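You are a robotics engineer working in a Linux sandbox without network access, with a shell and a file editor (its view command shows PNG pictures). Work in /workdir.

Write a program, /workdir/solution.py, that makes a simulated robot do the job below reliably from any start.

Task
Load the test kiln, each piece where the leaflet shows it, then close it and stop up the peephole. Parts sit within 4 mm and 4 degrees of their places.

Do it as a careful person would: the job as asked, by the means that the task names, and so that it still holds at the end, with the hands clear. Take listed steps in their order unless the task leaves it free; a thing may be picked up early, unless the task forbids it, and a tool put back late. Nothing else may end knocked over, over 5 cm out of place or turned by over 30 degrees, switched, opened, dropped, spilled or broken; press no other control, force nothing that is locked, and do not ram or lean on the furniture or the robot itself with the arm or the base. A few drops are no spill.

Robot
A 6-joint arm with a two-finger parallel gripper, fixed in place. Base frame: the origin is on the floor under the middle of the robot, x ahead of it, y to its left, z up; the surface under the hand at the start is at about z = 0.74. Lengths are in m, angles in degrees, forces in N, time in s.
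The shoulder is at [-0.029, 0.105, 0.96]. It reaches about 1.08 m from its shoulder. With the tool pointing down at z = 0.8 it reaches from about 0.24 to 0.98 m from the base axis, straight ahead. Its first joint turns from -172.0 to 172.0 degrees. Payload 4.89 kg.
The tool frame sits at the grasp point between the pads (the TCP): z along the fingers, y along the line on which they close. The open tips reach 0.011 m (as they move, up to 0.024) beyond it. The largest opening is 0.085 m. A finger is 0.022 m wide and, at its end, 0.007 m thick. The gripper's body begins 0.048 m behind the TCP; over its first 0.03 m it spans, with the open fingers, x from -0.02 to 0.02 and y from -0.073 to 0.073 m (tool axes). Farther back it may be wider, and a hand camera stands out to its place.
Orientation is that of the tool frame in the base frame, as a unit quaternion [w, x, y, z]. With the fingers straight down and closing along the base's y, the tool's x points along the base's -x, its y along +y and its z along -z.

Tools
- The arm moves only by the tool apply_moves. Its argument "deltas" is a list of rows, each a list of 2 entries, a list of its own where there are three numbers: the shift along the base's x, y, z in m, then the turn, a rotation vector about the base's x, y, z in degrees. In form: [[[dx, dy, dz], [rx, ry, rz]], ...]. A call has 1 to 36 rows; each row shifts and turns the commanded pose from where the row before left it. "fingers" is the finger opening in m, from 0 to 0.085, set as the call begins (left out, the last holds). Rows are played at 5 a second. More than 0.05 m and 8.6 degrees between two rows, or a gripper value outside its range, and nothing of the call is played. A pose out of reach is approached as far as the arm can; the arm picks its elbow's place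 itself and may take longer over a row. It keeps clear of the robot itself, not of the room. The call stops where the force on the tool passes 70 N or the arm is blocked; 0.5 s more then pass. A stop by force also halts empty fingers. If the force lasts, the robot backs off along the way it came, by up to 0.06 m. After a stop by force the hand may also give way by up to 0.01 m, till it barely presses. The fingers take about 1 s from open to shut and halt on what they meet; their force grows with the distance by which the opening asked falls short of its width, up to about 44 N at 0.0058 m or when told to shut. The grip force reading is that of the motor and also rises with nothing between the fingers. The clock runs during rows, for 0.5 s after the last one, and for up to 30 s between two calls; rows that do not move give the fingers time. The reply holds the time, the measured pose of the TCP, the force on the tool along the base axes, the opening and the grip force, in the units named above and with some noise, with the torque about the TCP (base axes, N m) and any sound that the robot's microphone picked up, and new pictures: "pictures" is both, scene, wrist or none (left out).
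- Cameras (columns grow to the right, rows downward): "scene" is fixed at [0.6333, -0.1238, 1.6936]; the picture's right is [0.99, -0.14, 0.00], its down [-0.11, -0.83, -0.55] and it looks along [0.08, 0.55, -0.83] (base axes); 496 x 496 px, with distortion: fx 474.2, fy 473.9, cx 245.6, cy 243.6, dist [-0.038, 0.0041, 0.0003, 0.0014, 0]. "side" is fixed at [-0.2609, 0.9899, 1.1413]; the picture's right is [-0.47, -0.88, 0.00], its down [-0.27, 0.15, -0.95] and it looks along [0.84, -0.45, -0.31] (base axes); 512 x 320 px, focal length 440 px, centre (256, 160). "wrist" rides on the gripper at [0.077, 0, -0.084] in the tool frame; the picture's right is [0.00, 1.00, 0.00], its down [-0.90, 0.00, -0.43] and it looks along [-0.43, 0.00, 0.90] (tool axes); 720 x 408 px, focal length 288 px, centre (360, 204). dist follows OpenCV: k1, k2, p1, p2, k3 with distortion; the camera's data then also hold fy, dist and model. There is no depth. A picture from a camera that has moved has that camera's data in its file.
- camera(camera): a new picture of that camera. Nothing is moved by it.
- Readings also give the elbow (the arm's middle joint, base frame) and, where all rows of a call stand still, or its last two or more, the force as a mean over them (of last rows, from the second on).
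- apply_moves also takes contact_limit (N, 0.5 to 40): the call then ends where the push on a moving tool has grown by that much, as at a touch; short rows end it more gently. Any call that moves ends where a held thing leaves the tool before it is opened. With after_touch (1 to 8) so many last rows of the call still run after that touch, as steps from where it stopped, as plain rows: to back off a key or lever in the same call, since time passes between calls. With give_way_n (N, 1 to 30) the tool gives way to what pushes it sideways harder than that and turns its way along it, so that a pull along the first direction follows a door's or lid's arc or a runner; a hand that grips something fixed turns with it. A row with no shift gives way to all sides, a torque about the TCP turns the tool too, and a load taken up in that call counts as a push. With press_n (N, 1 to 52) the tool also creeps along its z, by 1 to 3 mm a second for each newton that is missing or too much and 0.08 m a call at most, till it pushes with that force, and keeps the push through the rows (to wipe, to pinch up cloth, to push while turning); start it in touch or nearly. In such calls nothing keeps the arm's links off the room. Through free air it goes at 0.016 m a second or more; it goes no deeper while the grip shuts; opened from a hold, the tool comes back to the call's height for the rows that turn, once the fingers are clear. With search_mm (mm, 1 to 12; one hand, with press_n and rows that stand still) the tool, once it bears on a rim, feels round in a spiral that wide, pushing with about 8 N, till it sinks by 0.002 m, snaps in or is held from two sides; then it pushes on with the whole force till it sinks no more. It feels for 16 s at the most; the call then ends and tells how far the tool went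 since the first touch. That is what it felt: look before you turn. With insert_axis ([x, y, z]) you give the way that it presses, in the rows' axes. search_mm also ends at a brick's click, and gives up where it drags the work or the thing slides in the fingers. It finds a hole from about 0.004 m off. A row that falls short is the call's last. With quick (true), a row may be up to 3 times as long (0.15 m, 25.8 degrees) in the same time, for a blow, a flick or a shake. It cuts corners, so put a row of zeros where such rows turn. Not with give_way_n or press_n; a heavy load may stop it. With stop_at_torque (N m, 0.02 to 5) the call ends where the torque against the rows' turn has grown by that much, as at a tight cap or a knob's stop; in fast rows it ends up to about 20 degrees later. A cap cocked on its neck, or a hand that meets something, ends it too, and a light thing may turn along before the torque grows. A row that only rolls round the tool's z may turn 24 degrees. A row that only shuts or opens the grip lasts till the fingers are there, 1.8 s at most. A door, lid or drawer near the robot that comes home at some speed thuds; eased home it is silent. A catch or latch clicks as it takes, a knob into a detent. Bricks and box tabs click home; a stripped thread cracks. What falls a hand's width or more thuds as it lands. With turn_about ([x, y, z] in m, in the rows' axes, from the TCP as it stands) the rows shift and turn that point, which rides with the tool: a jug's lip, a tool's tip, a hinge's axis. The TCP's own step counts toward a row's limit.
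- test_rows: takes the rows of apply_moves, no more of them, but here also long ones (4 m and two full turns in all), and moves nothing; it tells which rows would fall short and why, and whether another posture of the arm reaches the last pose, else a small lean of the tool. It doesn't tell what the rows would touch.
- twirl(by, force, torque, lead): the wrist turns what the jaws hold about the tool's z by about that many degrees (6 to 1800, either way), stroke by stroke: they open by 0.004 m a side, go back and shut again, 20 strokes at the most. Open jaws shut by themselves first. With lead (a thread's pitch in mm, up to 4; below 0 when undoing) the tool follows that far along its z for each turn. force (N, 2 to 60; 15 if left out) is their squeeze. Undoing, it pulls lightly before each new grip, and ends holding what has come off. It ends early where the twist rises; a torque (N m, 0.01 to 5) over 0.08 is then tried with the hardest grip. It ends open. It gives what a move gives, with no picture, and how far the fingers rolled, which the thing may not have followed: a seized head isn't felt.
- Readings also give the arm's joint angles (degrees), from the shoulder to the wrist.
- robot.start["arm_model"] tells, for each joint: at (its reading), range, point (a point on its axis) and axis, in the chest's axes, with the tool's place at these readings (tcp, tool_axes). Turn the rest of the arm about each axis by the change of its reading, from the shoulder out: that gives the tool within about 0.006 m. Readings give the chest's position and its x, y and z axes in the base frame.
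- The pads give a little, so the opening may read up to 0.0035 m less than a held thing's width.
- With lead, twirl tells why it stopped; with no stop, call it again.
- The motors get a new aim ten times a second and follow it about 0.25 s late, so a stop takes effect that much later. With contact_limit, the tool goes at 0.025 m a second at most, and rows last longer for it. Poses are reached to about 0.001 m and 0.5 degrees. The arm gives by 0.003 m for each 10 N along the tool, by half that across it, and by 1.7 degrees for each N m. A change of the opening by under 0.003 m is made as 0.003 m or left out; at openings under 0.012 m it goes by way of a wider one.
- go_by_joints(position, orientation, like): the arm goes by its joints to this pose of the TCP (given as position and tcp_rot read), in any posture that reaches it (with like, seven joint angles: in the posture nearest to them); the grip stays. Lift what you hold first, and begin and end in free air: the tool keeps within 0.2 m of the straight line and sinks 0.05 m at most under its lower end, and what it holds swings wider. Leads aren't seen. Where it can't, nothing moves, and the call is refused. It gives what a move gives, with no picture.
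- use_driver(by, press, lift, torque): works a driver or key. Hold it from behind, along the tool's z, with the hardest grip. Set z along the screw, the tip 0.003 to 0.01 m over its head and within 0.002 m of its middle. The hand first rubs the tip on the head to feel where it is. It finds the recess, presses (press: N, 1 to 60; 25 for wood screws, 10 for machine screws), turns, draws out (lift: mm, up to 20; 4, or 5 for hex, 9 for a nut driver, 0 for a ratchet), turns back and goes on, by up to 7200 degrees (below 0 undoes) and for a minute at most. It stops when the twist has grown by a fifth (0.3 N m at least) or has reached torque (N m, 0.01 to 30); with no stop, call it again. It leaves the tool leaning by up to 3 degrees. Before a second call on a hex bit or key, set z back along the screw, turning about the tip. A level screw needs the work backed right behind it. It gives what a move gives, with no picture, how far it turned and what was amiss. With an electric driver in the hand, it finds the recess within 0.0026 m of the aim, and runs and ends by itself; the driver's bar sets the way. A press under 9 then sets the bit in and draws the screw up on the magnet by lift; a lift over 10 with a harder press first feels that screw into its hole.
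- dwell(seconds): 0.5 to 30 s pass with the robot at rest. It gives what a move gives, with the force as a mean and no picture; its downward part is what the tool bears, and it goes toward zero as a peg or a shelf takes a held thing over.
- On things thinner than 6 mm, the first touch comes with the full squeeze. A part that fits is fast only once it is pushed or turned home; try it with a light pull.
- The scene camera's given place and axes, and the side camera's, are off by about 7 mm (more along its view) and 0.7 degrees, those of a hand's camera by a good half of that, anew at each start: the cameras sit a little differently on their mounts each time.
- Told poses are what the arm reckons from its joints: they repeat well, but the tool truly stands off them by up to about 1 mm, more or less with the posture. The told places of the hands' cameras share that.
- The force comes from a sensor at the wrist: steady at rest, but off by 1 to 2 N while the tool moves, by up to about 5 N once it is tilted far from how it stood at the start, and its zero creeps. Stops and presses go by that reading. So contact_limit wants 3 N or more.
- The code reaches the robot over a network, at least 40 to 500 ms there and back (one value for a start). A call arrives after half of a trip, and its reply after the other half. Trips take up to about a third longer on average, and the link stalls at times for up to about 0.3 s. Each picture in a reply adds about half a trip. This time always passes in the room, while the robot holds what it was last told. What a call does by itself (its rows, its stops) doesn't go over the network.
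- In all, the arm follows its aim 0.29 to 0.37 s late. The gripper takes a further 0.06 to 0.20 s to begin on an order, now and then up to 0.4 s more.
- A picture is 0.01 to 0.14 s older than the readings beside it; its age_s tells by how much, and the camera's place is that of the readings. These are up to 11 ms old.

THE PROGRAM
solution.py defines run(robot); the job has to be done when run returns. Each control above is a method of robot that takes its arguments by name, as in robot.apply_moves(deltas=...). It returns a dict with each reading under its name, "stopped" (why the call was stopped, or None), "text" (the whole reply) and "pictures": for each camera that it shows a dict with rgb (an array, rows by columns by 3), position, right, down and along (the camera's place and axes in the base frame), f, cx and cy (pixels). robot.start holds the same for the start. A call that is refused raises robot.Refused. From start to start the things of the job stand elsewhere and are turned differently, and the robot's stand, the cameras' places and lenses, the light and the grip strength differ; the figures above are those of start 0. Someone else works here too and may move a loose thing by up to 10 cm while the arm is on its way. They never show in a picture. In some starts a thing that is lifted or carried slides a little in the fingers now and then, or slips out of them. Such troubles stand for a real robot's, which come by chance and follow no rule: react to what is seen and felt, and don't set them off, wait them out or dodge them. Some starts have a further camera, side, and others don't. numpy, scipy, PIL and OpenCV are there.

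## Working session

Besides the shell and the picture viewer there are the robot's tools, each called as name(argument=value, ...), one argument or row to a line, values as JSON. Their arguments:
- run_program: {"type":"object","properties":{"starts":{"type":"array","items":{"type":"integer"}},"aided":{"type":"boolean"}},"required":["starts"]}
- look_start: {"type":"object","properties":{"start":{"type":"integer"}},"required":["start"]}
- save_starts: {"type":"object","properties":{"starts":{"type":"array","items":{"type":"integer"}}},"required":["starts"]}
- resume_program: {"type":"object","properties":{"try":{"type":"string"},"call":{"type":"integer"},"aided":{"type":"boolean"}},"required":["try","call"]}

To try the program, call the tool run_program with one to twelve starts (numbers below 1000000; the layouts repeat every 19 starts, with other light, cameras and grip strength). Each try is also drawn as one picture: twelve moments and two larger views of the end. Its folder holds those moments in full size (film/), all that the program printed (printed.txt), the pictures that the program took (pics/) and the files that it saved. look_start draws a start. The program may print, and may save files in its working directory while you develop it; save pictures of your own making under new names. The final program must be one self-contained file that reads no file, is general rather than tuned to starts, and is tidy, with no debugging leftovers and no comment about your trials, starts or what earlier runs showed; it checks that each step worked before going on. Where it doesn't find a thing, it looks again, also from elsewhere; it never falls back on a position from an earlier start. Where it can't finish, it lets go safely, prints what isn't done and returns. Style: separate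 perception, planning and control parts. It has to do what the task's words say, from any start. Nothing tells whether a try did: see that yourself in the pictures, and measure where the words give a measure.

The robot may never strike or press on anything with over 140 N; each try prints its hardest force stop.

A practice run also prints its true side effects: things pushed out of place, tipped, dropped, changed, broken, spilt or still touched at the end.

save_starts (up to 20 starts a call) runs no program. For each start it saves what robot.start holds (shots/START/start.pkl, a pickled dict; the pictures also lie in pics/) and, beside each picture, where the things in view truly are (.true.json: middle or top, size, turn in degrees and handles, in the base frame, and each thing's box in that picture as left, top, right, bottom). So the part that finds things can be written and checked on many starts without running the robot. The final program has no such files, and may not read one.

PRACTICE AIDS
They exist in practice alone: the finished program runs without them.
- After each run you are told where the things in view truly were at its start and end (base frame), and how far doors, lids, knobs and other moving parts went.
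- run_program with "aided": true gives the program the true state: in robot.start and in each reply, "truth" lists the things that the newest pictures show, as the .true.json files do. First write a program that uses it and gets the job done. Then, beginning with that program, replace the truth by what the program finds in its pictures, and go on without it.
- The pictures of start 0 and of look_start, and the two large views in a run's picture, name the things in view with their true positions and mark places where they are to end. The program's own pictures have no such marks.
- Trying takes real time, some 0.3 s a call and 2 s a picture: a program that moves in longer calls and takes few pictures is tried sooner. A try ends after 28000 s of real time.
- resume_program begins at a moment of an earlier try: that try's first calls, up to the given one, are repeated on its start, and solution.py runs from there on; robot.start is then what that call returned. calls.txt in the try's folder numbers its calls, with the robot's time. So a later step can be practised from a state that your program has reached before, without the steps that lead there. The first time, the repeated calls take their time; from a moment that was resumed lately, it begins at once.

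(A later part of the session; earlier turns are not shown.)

```bash
cd /workdir && ls && wc -l src/*.py
```

```text
dev
pics
runs
shots
solution.py
src
start0
view
  162 src/a_geometry.py
  182 src/b_catalogue.py
  430 src/c_view.py
   78 src/d_scene.py
   88 src/e_arm.py
  150 src/f_plan.py
   93 src/g_control.py
  170 src/h_job.py
 1353 total
```

```bash
cd /workdir && cat src/a_geometry.py src/b_catalogue.py
```

```text
"""Load the test kiln as its leaflet shows, close it and stop up the peephole.

The file has five parts: geometry, the catalogue of things, perception, planning and control.
Poses are 4 x 4 matrices in the robot's base frame; lengths are in m and angles in degrees.
"""
import functools
import itertools
from collections import namedtuple

import cv2
import numpy as np
from scipy.spatial import ConvexHull
from scipy.spatial.transform import Rotation

# ======================================================================================
# Geometry
# ======================================================================================

MM = 0.001
X, Y, Z = np.eye(3)


def shift(vector):
    """The pose that only shifts."""
    pose = np.eye(4)
    pose[:3, 3] = vector
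    return pose


def turn(vector, about=(0.0, 0.0, 0.0)):
    """The pose that turns by a rotation vector about a point."""
    pose = np.eye(4)
    pose[:3, :3] = cv2.Rodrigues(np.radians(np.asarray(vector, float)))[0]
    pose[:3, 3] = about - pose[:3, :3] @ about
    return pose


def inverse(pose):
    result = np.eye(4)
    result[:3, :3] = pose[:3, :3].T
    result[:3, 3] = -pose[:3, :3].T @ pose[:3, 3]
    return result


def apply(pose, points):
    return np.asarray(points) @ pose[:3, :3].T + pose[:3, 3]


def turn_between(start, end):
    """The rotation vector, in base axes, that takes one orientation to another."""
    return Rotation.from_matrix(end[:3, :3] @ start[:3, :3].T).as_rotvec(degrees=True)


def blend(start, end, share):
    """The pose part way along the straight move from start to end."""
    pose = turn(turn_between(start, end) * share, start[:3, 3]) @ start
    return shift((end[:3, 3] - start[:3, 3]) * share) @ pose


def length(vector):
    return float(np.linalg.norm(vector))


def unit(vectors):
    return vectors / (np.linalg.norm(vectors, axis=-1, keepdims=True) + 1e-12)


def bearing(vector):
    return float(np.degrees(np.arctan2(vector[1], vector[0])))


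def angle_between(first, second):
    return float(np.degrees(np.arccos(np.clip(unit(first) @ unit(second), -1, 1))))


def wrap(angle, period=360):
    """The angle nearest to zero that differs from this one by whole periods."""
    return (angle + period / 2) % period - period / 2


def level_grid(half_x, half_y, cell, z=0.0):
    """Points on a level, in rows along x."""
    x, y = (np.arange(-round(half / cell), round(half / cell) + 1) * cell for half in (half_x, half_y))
    return np.stack(np.broadcast_arrays(x, y[:, None], z), axis=-1)


def box(x, y, z, top=None):
    """Corners of a box from three (low, high) spans in mm; `top` narrows its upper face."""
    faces = ((x, y, z[0]), (*(top or (x, y)), z[1]))
    return MM * np.array([(a, b, c) for xs, ys, c in faces for a in xs for b in ys], float)


def span(size, middle=0.0):
    return middle - size / 2, middle + size / 2


def lathe(profile, sides=36):
    """Corners of a round body about z from (radius, height) pairs in mm."""
    angles = np.arange(sides) * 2 * np.pi / sides
    return MM * np.vstack([np.c_[r * np.cos(angles), r * np.sin(angles), np.full(sides, z)]
                           for r, z in profile])


def circle(radius, x, y, z):
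    return lathe([(radius, z)]) + MM * np.array([x, y, 0])


def rectangle(x, y, z):
    return box(x, y, (z, z))[[0, 1, 3, 2]]


def along_segment(start, end, spacing):
    count = max(1, round(length(end - start) / spacing))
    return start + np.outer((np.arange(count) + 0.5) / count, end - start)


class Solid:
    """A convex body."""

    def __init__(self, corners):
        self.corners = corners
        self.low, self.high = corners.min(axis=0), corners.max(axis=0)
        self.hull = ConvexHull(corners)
        self.planes = np.unique(self.hull.equations.round(6), axis=0)

    def distance(self, points):
        """About how far points lie outside (negative: inside)."""
        return (points @ self.planes[:, :3].T + self.planes[:, 3]).max(axis=-1)

    def hides(self, points, eye, margin):
        """Which sight lines from points to the eye pass through the body, grown by margin."""
        outside = points @ self.planes[:, :3].T + self.planes[:, 3] - margin
        rate = (eye - points) @ self.planes[:, :3].T
        cross = -outside / np.where(np.abs(rate) < 1e-12, 1e-12, rate)
        enter = np.where(rate < 0, cross, 0).max(axis=1, initial=0)
        leave = np.where(rate >= 0, cross, 1).min(axis=1, initial=1)
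        return enter < leave

    def edges(self):
        """Each edge as its two ends and the normals of the two faces that meet there."""
        normals = self.hull.equations[:, :3]
        for face, neighbours in enumerate(self.hull.neighbors):
            for corner, other in enumerate(neighbours):
                if other > face and normals[face] @ normals[other] < 0.99999:
                    ends = self.corners[np.delete(self.hull.simplices[face], corner)]
                    yield ends[0], ends[1], normals[face], normals[other]

    def surface(self, spacing):
        """Points spread over the surface, corners and edges included, with their normals."""
        points, normals = [], []
        for triangle, plane in zip(self.corners[self.hull.simplices], self.hull.equations):
            sides = np.linalg.norm(triangle - np.roll(triangle, 1, axis=0), axis=1)
            count = int(np.ceil(2 * sides.max() / spacing))
            mix = np.array([(i, j, count - i - j) for i in range(count + 1)
                            for j in range(count + 1 - i)]) / count
            points.append(mix @ triangle)
            normals.append(np.tile(plane[:3], (len(mix), 1)))
        points, normals = np.vstack(points), np.vstack(normals)
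        keep = np.unique(np.floor(points / spacing + 0.25), axis=0, return_index=True)[1]
        return points[keep], normals[keep]


# ======================================================================================
# Catalogue: the shapes of the things and of the hand, and what the leaflet asks for
# ======================================================================================

TABLE_Z = 0.74
BODY_EDGE, PAINT_EDGE, PEN_LINE = range(3)


# Hue, its tolerance and the span of saturation, with the table's grey taken as neutral.
HUES = {"pink": (349, 14, 0.18, 0.58), "red": (7, 13, 0.3, 1), "orange": (14, 8, 0.35, 1),
        "brown": (25, 8, 0.35, 1), "yellow": (49, 13, 0.38, 1), "green": (115, 35, 0.15, 1),
        "blue": (216, 22, 0.2, 1), "purple": (274, 26, 0.15, 1)}


class Shape:
    """A kind of thing, standing on z = 0 of its own frame.

    It is known by its `tinted` solids, which have the `colour`; their section at `level` (mm) is
    sought at the `yaws`. `markings` are (closed outline, face normal, kind of edge), `bulk` is a
    coarse stand-in for all solids, `symmetry` the least turn about z that changes nothing (0: round).
    """

    def __init__(self, name, colour, level, tinted, plain=(), markings=(), bulk=(), symmetry=360,
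                 yaws=None, spacing=3):
        self.name, self.colour, self.level, self.symmetry = name, colour, level * MM, symmetry
        self.yaws = yaws or range(0, symmetry or 1, 10)
        self.tinted = [Solid(corners) for corners in tinted]
        self.solids = self.tinted + [Solid(corners) for corners in plain]
        self.bulk = [Solid(corners) for corners in bulk] or self.solids
        self.corners = np.vstack([solid.corners for solid in self.bulk])
        self.height = self.corners[:, 2].max()
        self.middle = (self.corners.min(axis=0) + self.corners.max(axis=0)) / 2
        self.radius = np.linalg.norm(self.corners[:, :2], axis=1).max()
        self.edges = self._sample_edges(markings, spacing * MM)
        self.skin = self._sample_skin(2 * spacing * MM)
        self.shell = np.vstack([solid.surface(3 * spacing * MM)[0] for solid in self.bulk])

    def _exposed(self, points, solid):
        others = [other.distance(points) for other in self.solids if other is not solid]
        return np.min(others, axis=0) > 0.3 * MM if others else np.ones(len(points), bool)

    def _sample_edges(self, markings, spacing):
        """Rows of point, direction, the two face normals and the kind of edge."""
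        def rows(start, end, first, second, kind):
            return [(*point, *unit(end - start), *first, *second, kind)
                    for point in along_segment(start, end, spacing)]

        found = []
        for solid in self.solids:
            own = np.array([row for edge in solid.edges() for row in rows(*edge, BODY_EDGE)])
            found.append(own[self._exposed(own[:, :3], solid)])
        for outline, normal, kind in markings:
            for start, end in zip(outline, np.roll(outline, -1, axis=0)):
                found.append(np.array(rows(start, end, normal, normal, kind)))
        return np.vstack(found)

    def _sample_skin(self, spacing):
        """Rows of point and normal, well inside the faces that show the colour."""
        found = []
        for solid in self.tinted:
            points, normals = solid.surface(spacing)
            points += 0.1 * (solid.corners.mean(axis=0) - points) * (1 - np.abs(normals))
            found.append(np.c_[points, normals][self._exposed(points, solid)])
        skin = np.vstack(found)
        return skin[skin[:, 5] > 0.3] if self.colour == "pale" else skin


def pot(name, colour, profile, mouth):
    radius, height = max(r for r, _ in profile), profile[-1][1]
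    return Shape(name, colour, height / 2, [lathe(profile)],
                 markings=[(circle(mouth, 0, 0, height), Z, PAINT_EDGE)],
                 bulk=[lathe([(radius, 0), (radius, height)], 16)], symmetry=0)


def peg(profile, x, z, sides=36):
    """A round body along y from (radius, y) pairs in mm."""
    return lathe(profile, sides)[:, [0, 2, 1]] + MM * np.array([x, 0, z])


def tent(name, width):
    """A folded card that stands with its ridge along x."""
    def prism(*outline):
        return MM * np.array([(x, y, z) for x in span(width) for y, z in outline])

    return Shape(name, "pale", 1, [prism((-140, 0), (-90, 0), (-90, 94.6))],
                 [prism((-90, 0), (-90, 94.6), (0, 265), (140, 0))], yaws=range(-40, 41, 4), spacing=10)


LEDGE, FLOOR = 35, 43
DISH_PROFILE = [(14, 0), (17.5, 3), (20, 7), (21.6, 13), (22, 22)]
PEEPHOLE_RIMS = [(peg([(8, -95)], 36, 74), -Y, PAINT_EDGE), (peg([(8, -73)], 36, 74), Y, PAINT_EDGE)]
FRONT_ARROW = MM * np.array([0, -106, 2])

KILN = Shape(
    "kiln base", "pale", LEDGE - 1, [box(span(190), span(190), (21, LEDGE))],
    [box(span(196), span(196), (0, 21)),
     np.vstack([box(span(144), span(144), (LEDGE, 39)), rectangle(span(136), span(136), FLOOR)])],
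    [(circle(16.4, x, 0, FLOOR + 0.4), Z, PEN_LINE) for x in (-31, 31)]
    + [(rectangle(span(120.7), span(17.7, y), FLOOR + 0.4), Z, PEN_LINE) for y in (-50, 50)],
    symmetry=180, spacing=4)
PINK_DISH = pot("pink dish", "pink", DISH_PROFILE, 19)
YELLOW_DISH = pot("yellow dish", "yellow", DISH_PROFILE, 19)
CUP = pot("blue cup", "blue", [(16, 0), (18.7, 3), (20, 8), (20, 38)], 17)
VASE = pot("green vase", "green", [(14, 0), (17.5, 4), (20, 10), (21, 18), (19.8, 28), (17, 36), (14, 42)], 11)
BOWL = pot("purple bowl", "purple", [(14, 0), (17.5, 4), (20.5, 10), (22.5, 18), (23, 28)], 20)
PROP = Shape("prop", "brown", 30, [box(span(120), span(18), (0, 38))], symmetry=180)
SHELF = Shape("shelf", "pale", 7, [box(span(52), span(124), (0, 8))],
              markings=[(circle(21, 0, y, 8.4), Z, PAINT_EDGE) for y in (-33, 33)], symmetry=180)
CONE_PACK = Shape(
    "cone pack", "red", 15,
    [box(span(8, x), span(8), (12, 36), (span(2.5, x), span(2.5))) for x in (-13, 0, 13)],
    [box(span(41.6), span(17.8), (0, 12))],
    bulk=[box(span(42), span(18), (0, 12)), box(span(34), span(8), (12, 36), (span(29), span(3)))],
    symmetry=180, spacing=1.5)
WALL = Shape(
    "wall section", "pale", 109,
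    [box(span(190), span(22, y), (0, 110)) for y in (-84, 84)]
    + [box(span(22, x), span(146), (0, 110)) for x in (-84, 84)],
    [box(span(30, x), span(24), (82, 97)) for x in (-110, 110)], PEEPHOLE_RIMS,
    yaws=range(0, 90, 6), spacing=4)
LID = Shape(
    "lid", "black", 45, [lathe([(15.7, 35), (15.7, 50), (14.5, 52)])],
    [box(span(190), span(190), (7, 25)), lathe([(10.4, 25), (10.4, 35)])],
    bulk=[box(span(190), span(190), (7, 25)), box(span(142), span(142), (0, 7)),
          lathe([(16, 25), (16, 52)], 16)], symmetry=90, yaws=[0])
BUNG = Shape(
    "bung", "orange", 14,
    [box(span(23.6), (-24.8, -0.5), (0, 23.6)), peg([(7, -0.5), (7, 22), (5, 25)], 0, 12)],
    bulk=[box(span(24), (-25, -0.5), (0, 24)), peg([(7, -0.5), (7, 25)], 0, 12, 8)], spacing=1.5)
LEAFLET, PLAN_CARD = tent("leaflet", 420), tent("loading plan", 200)

# The leaflet's steps in their order, with the places (mm) of its loading plan.
# The kiln's frame has x to the right and y to the back, away from the red arrow.
PROP_TOP, SHELF_TOP = FLOOR + 38, FLOOR + 46.7
STEPS = [(shape, shift(MM * np.array(place))) for shape, place in [
    (PINK_DISH, (-31, 0, FLOOR)), (YELLOW_DISH, (31, 0, FLOOR)),
    (PROP, (0, 50.5, FLOOR)), (PROP, (0, -50.5, FLOOR)),
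    (SHELF, (-35, 0, PROP_TOP)), (SHELF, (35, 0, PROP_TOP)),
    (VASE, (35, 33, SHELF_TOP)), (CUP, (-35, 33, SHELF_TOP)),
    (CONE_PACK, (35, -33, SHELF_TOP)), (BOWL, (-35, -33, SHELF_TOP)),
    (WALL, (0, 0, LEDGE)), (LID, (0, 0, LEDGE + 110 - 7)),
    (BUNG, (36, -95, LEDGE + 74 - 12))]]

WIDEST_OPENING = 0.085
CAMERA_AT = np.array([0.077, 0.0, -0.084])
CAMERA_ALONG = unit(np.array([-0.43, 0.0, 0.903]))


def finger_reach(opening):
    """How far the fingertips stand beyond the TCP; they swing forward as they close."""
    return 0.92 * np.sqrt(0.0572 ** 2 - (opening / 2 - 0.0049) ** 2) - 0.0286


@functools.cache
def fingers(opening_mm):
    """The solids of both fingers and their linkage, in the tool frame."""
    inner, tip = opening_mm / 2, finger_reach(opening_mm * MM) / MM

    def slab(half_width, outline):
        return MM * np.array([(x, y, z) for x in (-half_width, half_width) for y, z in outline])

    parts = [slab(11, [(inner, tip), (inner + 7.5, tip), (inner + 7.5, tip - 38), (inner, tip - 38)]),
             slab(8, [(inner + 7, tip - 1), (inner + 15, tip - 16), (inner + 16, tip - 38),
                      (inner + 7, tip - 38)]),
             slab(14, [(inner + 1, tip - 38), (inner + 17, tip - 34), (inner + 33, tip - 47),
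                       (inner + 33, tip - 57), (inner + 1, tip - 52)]),
             slab(20, [(inner + 1, tip - 46), (inner + 31, tip - 52), (inner / 2 + 52, -76),
                       (36, -92), (6, -80)])]
    return [Solid(part * (1, side, 1)) for part in parts for side in (1, -1)]


@functools.cache
def hand_points(opening_mm):
    """Points all over the hand, its camera and the wrist, in the tool frame."""
    camera = apply(shift(CAMERA_AT) @ turn(-25.5 * Y), box(span(34), span(50), (-32, 4)))
    body = [lathe([(39, -190), (39, -90), (32, -62)], 12), lathe([(60, -300), (60, -190)], 12),
            box((0, 80), span(30), (-135, -110)), box((-61, -30), span(50), (-130, -80)), camera]
    return np.vstack([solid.surface(6 * MM if i < 4 else 10 * MM)[0]
                      for i, solid in enumerate(fingers(opening_mm))]
                     + [Solid(part).surface(14 * MM)[0] for part in body])
```

```bash
cd /workdir && cat src/c_view.py src/d_scene.py
```

```text
# ======================================================================================
# Perception
# ======================================================================================

class Thing:
    """A shape at a pose."""

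    def __init__(self, shape, pose):
        self.shape, self.pose = shape, pose

    @property
    def middle(self):
        return apply(self.pose, self.shape.middle)


def clearance(points, things, above=-np.inf):
    """The least gap, up to 0.05 m, between points and those parts of things that rise above a level."""
    gap = 0.05
    for thing in things:
        local = apply(inverse(thing.pose), points)
        for solid in thing.shape.bulk:
            near = ((local > solid.low - gap) & (local < solid.high + gap)).all(axis=1)
            if near.any() and apply(thing.pose, solid.corners)[:, 2].max() > above:
                gap = min(gap, solid.distance(local[near]).min())
    return gap


def overlaps(thing, others):
    """Whether much of a thing would lie within the others."""
    inner = thing.middle + 0.7 * (apply(thing.pose, thing.shape.shell) - thing.middle)
    return clearance(inner, others) < -2 * MM


def sample(image, pixels):
    """The image's values at (column, row) places, interpolated."""
    flat = (np.reshape(pixels, (-1, 2)) - 0.5).astype(np.float32)
    width = 1024
    padded = np.zeros((len(flat) // width + 1, width, 2), np.float32)
    padded.reshape(-1, 2)[:len(flat)] = flat
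    values = cv2.remap(image, padded, None, cv2.INTER_LINEAR, borderMode=cv2.BORDER_REPLICATE)
    return values.reshape(-1, *image.shape[2:])[:len(flat)].reshape(*pixels.shape[:-1], *image.shape[2:])


class Lens:
    """What is learnt about a camera: how it sits on its mount, and how grey looks to it."""

    def __init__(self):
        self.mount = np.eye(4)
        self.grey = np.full(3, 110.0)


class View:
    """One picture with its camera; for the hand's camera also the tool's pose and opening."""

    def __init__(self, picture, lens, tool=None, opening=None):
        rgb = np.asarray(picture["rgb"])
        self.focal = np.array([picture["f"], picture.get("fy", picture["f"])])
        self.centre = np.array([picture["cx"], picture["cy"]])
        if picture.get("dist") is not None:
            matrix = np.vstack([np.c_[np.diag(self.focal), self.centre - 0.5], Z])
            rgb = cv2.undistort(rgb, matrix, np.asarray(picture["dist"], float))
        self.image = cv2.GaussianBlur(rgb.astype(np.float32), (0, 0), 0.7)
        self.size = np.array(rgb.shape[1::-1])
        self.told = shift(picture["position"])
        self.told[:3, :3] = Rotation.from_matrix(
            np.c_[picture["right"], picture["down"], picture["along"]]).as_matrix()
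        self.lens, self.tool = lens, tool
        self.fingers = [] if tool is None else fingers(round(opening / MM))

    @property
    def camera(self):
        return self.told @ self.lens.mount

    @property
    def eye(self):
        return self.camera[:3, 3]

    def project(self, points):
        local = apply(inverse(self.camera), points)
        return local[..., :2] / np.maximum(local[..., 2:], 1e-3) * self.focal + self.centre

    def on_level(self, pixels, z):
        """Where the sight lines of pixels meet the level z (very far away if they don't)."""
        flat = (np.asarray(pixels, float) - self.centre) / self.focal
        rays = np.concatenate([flat, np.ones_like(flat[..., :1])], axis=-1) @ self.camera[:3, :3].T
        return self.eye + rays * (z - self.eye[2]) / np.minimum(rays[..., 2:], -1e-3)

    def pixel_size(self, point):
        return max(apply(inverse(self.camera), point)[2], 0.03) / self.focal[0]

    def frames(self, pixels, border=3):
        return ((pixels > border) & (pixels < self.size - border)).all(axis=-1)

    def shows(self, points, others=()):
        """Which points lie in the picture, hidden neither by the fingers nor by other things."""
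        seen = self.frames(self.project(points))
        blockers = [(self.tool, self.fingers, 1.2 * MM)] if self.fingers else []
        blockers += [(other.pose, other.shape.bulk, -0.8 * MM) for other in others]
        for pose, solids, margin in blockers:
            back = inverse(pose)
            local, eye = apply(back, points), apply(back, self.eye)
            for solid in solids:
                seen[seen] = ~solid.hides(local[seen], eye, margin)
        return seen

    def tint(self, colour):
        """How surely each pixel has this colour (0 to 1)."""
        hue, saturation, value = self.shades
        if colour == "pale":
            return np.clip((value - 1.1) / 0.4, 0, 1) * (saturation < 0.48)
        if colour == "black":
            return np.clip((0.9 - value) / 0.35, 0, 1) * (saturation < 0.25)
        middle, tolerance, least, most = HUES[colour]
        return np.float32((np.abs(wrap(hue - middle)) < tolerance) & (saturation > least)
                          & (saturation < most) & (value > 0.25))

    def shades(self):
        return cv2.split(cv2.cvtColor(np.float32((self.image + 3) / self.lens.grey), cv2.COLOR_RGB2HSV))

    def clear(self):
        """1 for the pixels that look down past the fingers."""
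        pixels = np.stack(np.meshgrid(*map(np.arange, self.size)), axis=-1)
        mask = np.float32(np.linalg.norm(self.on_level(pixels, TABLE_Z) - self.eye, axis=-1) < 2)
        for solid in self.fingers:
            outline = cv2.convexHull(np.int32(self.project(apply(self.tool, solid.corners)).clip(-5e3, 5e3)))
            cv2.fillConvexPoly(mask, outline, 0)
        return cv2.erode(mask, np.ones((7, 7)))

    def from_above(self, values, grid):
        """Pixel values laid out on a grid of level points; 0 where the view doesn't show them."""
        steps = np.c_[grid[0, 1] - grid[0, 0], grid[1, 0] - grid[0, 0], grid[0, 0] - self.eye]
        matrix = np.vstack([np.c_[np.diag(self.focal), self.centre - 0.5], Z]) @ self.camera[:3, :3].T @ steps
        return cv2.warpPerspective(values * self.clear, matrix, grid.shape[1::-1],
                                   flags=cv2.INTER_LINEAR | cv2.WARP_INVERSE_MAP)

    def edge_maps(self):
        """How clear an edge runs through each pixel (0 to 1), for eight directions."""
        scale = self.image.mean(axis=2, keepdims=True) + 25
        across = cv2.Sobel(self.image, cv2.CV_32F, 1, 0) / 4 / scale
        down = cv2.Sobel(self.image, cv2.CV_32F, 0, 1) / 4 / scale
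        xx, xy, yy = (across * across).sum(axis=2), (across * down).sum(axis=2), (down * down).sum(axis=2)
        strength = np.sqrt(xx + yy)
        clarity = strength / (strength + 0.12)
        direction = 0.5 * np.arctan2(2 * xy, xx - yy)
        return np.stack([cv2.GaussianBlur(clarity * np.cos(direction - k * np.pi / 8) ** 8, (0, 0), 0.8)
                         for k in range(8)])


class Outline:
    """The edges of a thing that a view should show, as points with their normals in the picture."""

    def __init__(self, thing, view, others=(), most=None):
        rows = thing.shape.edges
        eye = apply(inverse(thing.pose), view.eye)
        sight = unit(eye - rows[:, :3])
        first, second = (sight * rows[:, 6:9]).sum(axis=1), (sight * rows[:, 9:12]).sum(axis=1)
        sharp = ((rows[:, 6:9] * rows[:, 9:12]).sum(axis=1) < 0.6) | (rows[:, 12] != BODY_EDGE)
        wanted = ((first > 0) != (second > 0)) | (sharp & (first > 0.12) & (second > 0.12))
        rows = rows[wanted & (np.abs((sight * rows[:, 3:6]).sum(axis=1)) < 0.93)]
        if most and len(rows) > most:
            rows = rows[np.linspace(0, len(rows) - 1, most).astype(int)]
        if len(thing.shape.solids) > 1:
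            for solid in thing.shape.solids:
                rows = rows[~solid.hides(rows[:, :3], eye, -0.3 * MM)]
        whole = max(len(rows), 1)
        rows = rows[view.shows(apply(thing.pose, rows[:, :3]), others)]
        self.view, self.share = view, len(rows) / whole
        self.local, self.kinds = rows[:, :3], rows[:, 12]
        self.pixels = view.project(apply(thing.pose, self.local))
        ahead = view.project(apply(thing.pose, self.local + 0.1 * MM * rows[:, 3:6]))
        self.normals = unit(ahead - self.pixels)[:, ::-1] * (-1, 1)

    def match(self, reach):
        """Find the picture's edge near each point: its offset in pixels and its clarity (0 to 1)."""
        steps = np.arange(-np.ceil(reach) - 2.5, np.ceil(reach) + 2.6, 0.5)
        across = self.pixels[:, None] + steps[:, None] * self.normals[:, None]
        beside = self.normals[:, None, ::-1] * (-1, 1)
        profile = sum(sample(self.view.image, across + side * beside) for side in (-1, 0, 1)) / 3
        step = np.linalg.norm(profile[:, 6:-2] - profile[:, 2:-6], axis=2)
        dip = 2 * ((profile[:, 8:] + profile[:, :-8]) / 2 - profile[:, 4:-4]).mean(axis=2).clip(0)
        strength = np.where(self.kinds[:, None] == PEN_LINE, dip, step)
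        strength /= profile.mean(axis=(1, 2))[:, None] + 25
        before, here, after = strength[:, :-2], strength[:, 1:-1], strength[:, 2:]
        clarity = np.where((here >= before) & (here > after), here ** 2 / (here ** 2 + 0.07 ** 2), 0)
        offsets = steps[5:-5] + 0.25 * (before - after) / np.minimum(before - 2 * here + after, -1e-9)
        merit = clarity * np.sqrt(here) * np.exp(-0.5 * (steps[5:-5] / reach) ** 2)
        best = np.arange(len(merit)), merit.argmax(axis=1)
        return np.where(clarity[best] > 0, offsets[best], 0), clarity[best]

    def support(self):
        """How well the picture bears out each point (0 to 1)."""
        offsets, clarity = self.match(1.5)
        return clarity * np.exp(-0.5 * (offsets / 0.9) ** 2)

    def misfit(self, pose):
        """How far the points move along their normals if the thing is at this pose."""
        return ((self.view.project(apply(pose, self.local)) - self.pixels) * self.normals).sum(axis=1)


def nudge(steps):
    """A small pose from three shifts in mm and three turns in degrees."""
    return shift(steps[:3] * MM) @ turn(steps[3:])


def solve_step(outlines, reach, misfits, amounts, spreads):
    """One robust least-squares step that brings outlines onto the edges of their pictures.

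    `misfits(amounts)` gives the outlines' moves; `spreads` tell how far each amount may stray.
    """
    offsets, clarity = np.concatenate([outline.match(reach) for outline in outlines], axis=1)
    now = misfits(amounts)
    slopes = np.stack([(misfits(amounts + 0.01 * axis) - now) / 0.01 for axis in np.eye(len(amounts))], 1)
    stiffness = np.diag(2.0 / np.square(spreads))
    change = np.zeros(len(amounts))
    for scale in (reach, reach / 2, reach / 4, reach / 4):
        weights = clarity / (1 + ((offsets - now - slopes @ change) / max(scale, 0.4)) ** 2)
        weighted = slopes.T * weights
        change = np.linalg.solve(weighted @ slopes + stiffness,
                                 weighted @ (offsets - now) - stiffness @ amounts)
    return amounts + change


STANDING = np.array([30, 30, 0.5, 0.01, 0.01, 30])


def refine(thing, views, others=(), spreads=STANDING, axes=None, reaches=(4, 3, 2, 1.5)):
    """Fit a thing to the edges in the views; `spreads` (mm, degrees) hold along the given axes."""
    pivot = (thing.pose @ shift(thing.shape.middle)) if axes is None else axes

    def pose_for(amounts):
        return pivot @ nudge(amounts) @ inverse(pivot) @ thing.pose

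    amounts = np.zeros(6)
    for reach in reaches:
        outlines = [Outline(Thing(thing.shape, pose_for(amounts)), view, others) for view in views]
        outlines = [outline for outline in outlines if len(outline.local) > 5]
        if outlines:
            amounts = solve_step(
                outlines, reach,
                lambda tried: np.concatenate([o.misfit(pose_for(tried)) for o in outlines]),
                amounts, spreads)
    return Thing(thing.shape, pose_for(amounts))


def edge_support(thing, view, others=()):
    """The share of a thing's expected edges that the picture has, and the share in view at all."""
    outline = Outline(thing, view, others)
    return (float(outline.support().mean()), outline.share) if len(outline.local) >= 10 else (0.0, 0.0)


def search(thing, view, extent, swing, others=(), plane=np.eye(4)):
    """The best of a grid of shifts (up to `extent`) and turns (up to `swing`) in a frame's x-y plane."""
    step = 1.6 * view.pixel_size(thing.middle)
    shifts = level_grid(extent, extent, step).reshape(-1, 3) @ plane[:3, :3].T
    turns = 1 + 2 * int(np.ceil(np.radians(swing) * thing.shape.radius / (1.5 * step)))
    best, best_merit = thing, 0
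    for angle in np.linspace(-swing, swing, turns):
        pose = turn(angle * plane[:3, 2], thing.middle) @ thing.pose
        outline = Outline(Thing(thing.shape, pose), view, others, most=150)
        if len(outline.local) < 10:
            continue
        pixels = view.project(apply(pose, outline.local) + shifts[:, None])
        columns, rows = pixels.astype(int).clip(0, view.size - 1).transpose(2, 0, 1)
        bins = np.round(np.arctan2(*outline.normals.T[::-1]) * 8 / np.pi).astype(int) % 8
        merits = (view.edge_maps[bins, rows, columns] * view.frames(pixels)).mean(axis=1)
        if merits.max() > best_merit:
            best, best_merit = Thing(thing.shape, shift(shifts[merits.argmax()]) @ pose), merits.max()
    return best


def calibrate(kiln, views, others=()):
    """Fit the kiln base and the hand camera's seat on its mount together; gives the base."""
    lens = views[0].lens
    spreads = np.array([100, 100, 3, 0.01, 0.01, 30, 5, 5, 5, 0.8, 0.8, 0.8])

    def settle(amounts):
        lens.mount = nudge(amounts[6:])
        return kiln.pose @ nudge(amounts[:6])

    def misfits(amounts):
        pose = settle(amounts)
        return np.concatenate([outline.misfit(pose) for outline in outlines])

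    amounts = np.zeros(12)
    for reach in (10, 8, 6, 4, 3, 2, 1.5):
        base = Thing(KILN, settle(amounts))
        outlines = [Outline(base, view, others) for view in views]
        outlines = [outline for outline in outlines if outline.share > 0.3]
        amounts = solve_step(outlines, reach, misfits, amounts, spreads)
    return Thing(KILN, settle(amounts))


def standing_at(x, y, yaw, z=TABLE_Z):
    return shift((x, y, z)) @ turn(yaw * Z)


def guess_kiln(view, hand):
    """Guesses at the kiln base, best first: evenly bright squares of its size, in darker
    surroundings, on the side of the robot where the hand is."""
    cell, half = 0.006, 200
    axis = np.arange(-half, half + 1) * cell
    grid = np.stack([*np.meshgrid(axis, axis), np.full((len(axis),) * 2, LEDGE * MM)], axis=-1)
    light = np.log(view.image.mean(axis=2) + 20)
    guesses = []
    for yaw in range(0, 90, 6):
        points = apply(standing_at(0, 0, yaw), grid)
        pixels = view.project(points)
        flat = sample(light, pixels)
        core, near, wide = (cv2.blur(flat, (size, size)) for size in (27, 35, 43))
        ring = (wide * 43 ** 2 - near * 35 ** 2) / (43 ** 2 - 35 ** 2)
        merit = core - ring - 0.7 * np.sqrt(np.abs(cv2.blur(flat ** 2, (27, 27)) - core ** 2))
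        distance = np.linalg.norm(points[..., :2], axis=-1)
        behind = unit(points[..., :2]) @ unit(hand[:2]) < 0
        merit[~view.frames(pixels, 10) | (distance > 1.1) | (distance < 0.3) | behind] = -1
        peaks = (merit >= cv2.dilate(merit, np.ones((21, 21)))) & (merit > 0.1)
        guesses += [(value, *point[:2], yaw) for value, point in zip(merit[peaks], points[peaks])]
    kept = []
    for value, x, y, yaw in sorted(guesses, reverse=True):
        if len(kept) < 4 and all(length(other.pose[:2, 3] - (x, y)) > 0.08 for _, other in kept):
            fitted = [refine(search(Thing(KILN, standing_at(x, y, yaw + more)), view, 0.02, 9), [view]) for more in (0, 90)]
            supports = [edge_support(kiln, view)[0] for kiln in fitted]
            kept.append((value * max(supports), fitted[np.argmax(supports)]))
    return [kiln for _, kiln in sorted(kept, key=lambda entry: -entry[0])]


def face_front(kiln, views):
    """Turn the square base by quarter turns until its red arrow marks the front."""
    def merit(pose):
        spots = apply(pose, FRONT_ARROW + MM * np.array([(0, 0, 0), (3, 2, 0), (-3, 2, 0)]))
        redness = [0.0]
        for view in views:
            if view.shows(spots, [Thing(KILN, pose)]).all():
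                red, green, blue = (sample(view.image, view.project(spots)) / view.lens.grey).T + 0.05
                redness.append(np.median(np.log(2 * red / (green + blue))))
        marks = np.mean([edge_support(Thing(KILN, pose), view)[0] for view in views])
        return np.mean(sorted(redness)[-3:]) + 3 * marks + 0.3 * pose[:2, 1] @ unit(pose[:2, 3])

    return Thing(KILN, max((kiln.pose @ turn(yaw * Z) for yaw in (0, 90, 180, 270)), key=merit))


def measure_grey(kiln, views):
    """How the table around the kiln looks to the camera."""
    points = apply(kiln.pose, level_grid(0.3, 0.15, 0.01)).reshape(-1, 3)
    seen = [sample(view.image, view.project(points[view.shows(points, [kiln])])) for view in views]
    return np.median(np.vstack(seen), axis=0) + 3


def colour_support(thing, view, others=()):
    """The share of a thing's coloured faces that has that colour in the picture."""
    points, normals = apply(thing.pose, thing.shape.skin[:, :3]), thing.shape.skin[:, 3:] @ thing.pose[:3, :3].T
    points = points[(unit(view.eye - points) * normals).sum(axis=1) > 0.3]
    points = points[view.shows(points, others)]
    return float(sample(view.tint(thing.shape.colour), view.project(points)).mean()) if len(points) > 2 else 0.5


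def likeness(thing, views, others=()):
    """How well the views bear out a thing, from 0 to 1."""
    total = weight = 0.0
    for view in views:
        edges, share = edge_support(thing, view, others)
        if share > 0.15:
            total += share ** 2 * edges * min(1.0, 1.6 * colour_support(thing, view, others))
            weight += share ** 2
    return total / max(weight, 0.1)


@functools.cache
def footprint(shape, yaw, cell):
    """A filter that answers to the shape's coloured section, turned by yaw, in bare surroundings."""
    half = max(np.linalg.norm(solid.corners[:, :2], axis=1).max() for solid in shape.tinted) + 7 * cell
    points = apply(turn(-yaw * Z), level_grid(half, half, cell, shape.level))
    gap = np.min([solid.distance(points) for solid in shape.tinted], axis=0)
    inside, around = gap <= 0, (gap > 2 * cell) & (gap < 6 * cell)
    return np.float32(inside / inside.sum() - around / around.sum())


def spots(shape, views, area):
    """Rough poses at which the views agree on the shape's colour, likeliest first."""
    frame, half_x, half_y = area
    cell = float(np.clip(shape.radius / 20, 2 * MM, 6 * MM))
    grid = apply(frame, level_grid(half_x, half_y, cell, shape.level))
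    evidence = (sum(view.from_above(view.tint(shape.colour), grid) for view in views)
                / np.maximum(sum(view.from_above(1, grid) for view in views), 1))
    merits = np.stack([cv2.filter2D(evidence, -1, footprint(shape, yaw, cell), borderType=cv2.BORDER_CONSTANT)
                       for yaw in shape.yaws])
    best, yaws = merits.max(axis=0), np.take(shape.yaws, merits.argmax(axis=0))
    peaks = np.argwhere((best >= cv2.dilate(best, np.ones((15, 15)))) & (best > 0.12))
    for peak in sorted(map(tuple, peaks), key=lambda peak: -best[peak]):
        yield shift(grid[peak] - shape.level * Z - frame[:3, 3]) @ frame @ turn(yaws[peak] * Z)


def settle(guess, views, others=(), extent=8 * MM, swing=12):
    """Fit a standing thing near a guess: coarsely in the best view, then finely in all that show it."""
    shares = np.array([Outline(guess, view, others, most=100).share for view in views])
    if shares.max() < 0.15:
        return guess
    best = views[np.argmax(shares ** 2 / [view.pixel_size(guess.middle) for view in views])]
    rough = search(guess, best, extent, swing if guess.shape.symmetry else 0, others)
    return refine(rough, [view for view, share in zip(views, shares) if share > 0.1], others, reaches=(3, 2, 1.5))


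def face_peephole(wall, views, others=()):
    """Turn the wall section by quarter turns to fit its handles and peephole; also gives by what margin."""
    def merit(thing):
        outlines = [Outline(thing, view, others) for view in views]
        return sum(np.where(outline.kinds == PAINT_EDGE, 1.0, 0.3) @ (outline.support() - 0.2)
                   for outline in outlines if len(outline.local))

    turned = [Thing(WALL, wall.pose @ turn(yaw * Z)) for yaw in (0, 90, 180, 270)]
    merits = np.array([merit(thing) for thing in turned])
    return turned[merits.argmax()], np.diff(np.sort(merits))[-1]


def find(shape, views, area, others=(), count=4):
    """Things of this shape that stand in the area, as (likeness, thing), likeliest first."""
    found = []
    free = (pose for pose in spots(shape, views, area) if not overlaps(Thing(shape, pose), others))
    for pose in itertools.islice(free, count):
        for flip in (0, 180) if shape is BUNG else (0,):
            thing = settle(Thing(shape, pose @ turn(flip * Z)), views, others,
                           max(8 * MM, shape.radius / 8), 45 if shape is LID else 12)
            if shape is WALL:
                thing = face_peephole(thing, views, others)[0]
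            found.append((likeness(thing, views, others), thing))
    return sorted(found, key=lambda entry: -entry[0])


def aligned(thing, pose):
    """The same thing, described by the one of its like poses that lies nearest to this pose."""
    ahead = thing.pose[:3, :3].T @ pose[:3, :2]
    yaw = bearing((ahead[0, 0] + ahead[1, 1], ahead[1, 0] - ahead[0, 1]))
    if thing.shape.symmetry:
        yaw -= wrap(yaw, thing.shape.symmetry)
    return Thing(thing.shape, thing.pose @ turn(yaw * Z))


def offset(thing, pose):
    """How far a thing is from a pose: the distance of its middle, and the turn."""
    return (length(thing.middle - apply(pose, thing.shape.middle)),
            length(turn_between(aligned(thing, pose).pose, pose)))


class Scene:
    """What is believed to stand where. The thing that is being handled is in none of the lists."""

    LIKELY = 0.5

    def __init__(self, kiln):
        self.kiln = kiln
        self.cards, self.loose, self.placed = [], [], []
        self.table = None

    @property
    def things(self):
        return [self.kiln, *self.cards, *self.loose, *self.placed]

    @property
    def level(self):
        return self.kiln.pose[2, 3]

    def take_stock(self, views):
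        """Find anew all that has yet to go into the kiln, the large things first."""
        area = (self.kiln.pose, 0.75, 0.5)
        wanted = sorted((shape for shape, _ in STEPS[len(self.placed):]), key=lambda shape: -shape.radius)
        self.loose = []
        for shape in wanted:
            found = find(shape, views, area, self.things)
            self.loose += [thing for score, thing in found[:1] if score > self.LIKELY]
        if self.table is None:
            for shape in (LEAFLET, PLAN_CARD):
                found = find(shape, views, area, self.things)
                self.cards += [thing for score, thing in found[:1] if score > 0.8 * self.LIKELY]
            corners = np.vstack([apply(thing.pose, thing.shape.corners) for thing in [self.kiln, *self.loose]])
            self.table = Solid(np.vstack([corners * (1, 1, 0), corners * (1, 1, 0) + 2 * Z]))

    def sight(self, thing, views, extent=0.06):
        """The thing as the views show it near its believed pose, or None."""
        fit = settle(thing, views, self.things)
        found = [(likeness(fit, views, self.things), fit)]
        found += find(thing.shape, views, (thing.pose, extent, extent), self.things, count=2)
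        score, best = max(found, key=lambda entry: entry[0])
        if best.shape is WALL and length(best.middle - thing.middle) < 5 * MM:
            best = Thing(WALL, best.pose @ turn(90 * round(bearing(inverse(best.pose) @ thing.pose[:, 0]) / 90) * Z))
        note('sight', thing.shape.name, round(score, 2), np.round(offset(best, thing.pose), 4), thing=best)
        return aligned(best, thing.pose) if score > self.LIKELY else None

    def sight_bung(self, bung, views):
        """The bung as the views show it in the peephole, or None."""
        fit = refine(bung, views, self.things, np.array([3, 6, 2, 5, 2, 3]), reaches=(8, 6, 4, 3, 2, 1.5))
        note('sight bung', round(likeness(fit, views, self.things), 2), (apply(inverse(bung.pose), fit.middle) / MM - (0, 0, 12)).round(1), (turn_between(bung.pose, fit.pose) @ bung.pose[:3, :3]).round(1), thing=fit)
        return fit if likeness(fit, views, self.things) > self.LIKELY else None


def fit_in_hand(held, view, others):
    """A held thing (posed in the tool frame) as the view shows it, and its likeness."""
    thing = Thing(held.shape, view.tool @ held.pose)
    spreads = np.array([6, 1, 4, 1, 8, 1])
    slid = search(thing, view, 14 * MM, 12, others, plane=view.tool @ turn(90 * X))
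    fits = [refine(guess, [view], others, spreads, view.tool) for guess in (thing, slid)]
    scores = [likeness(fit, [view], others) for fit in fits]
    best = int(scores[1] > scores[0] + 0.05)
    note('in hand', held.shape.name, np.round(scores, 2), ((inverse(view.tool) @ fits[best].pose @ inverse(held.pose))[:3, 3] / MM).round(1), turn_between(held.pose, inverse(view.tool) @ fits[best].pose).round(1), thing=fits[best])
    return Thing(held.shape, inverse(view.tool) @ fits[best].pose), scores[best]
```

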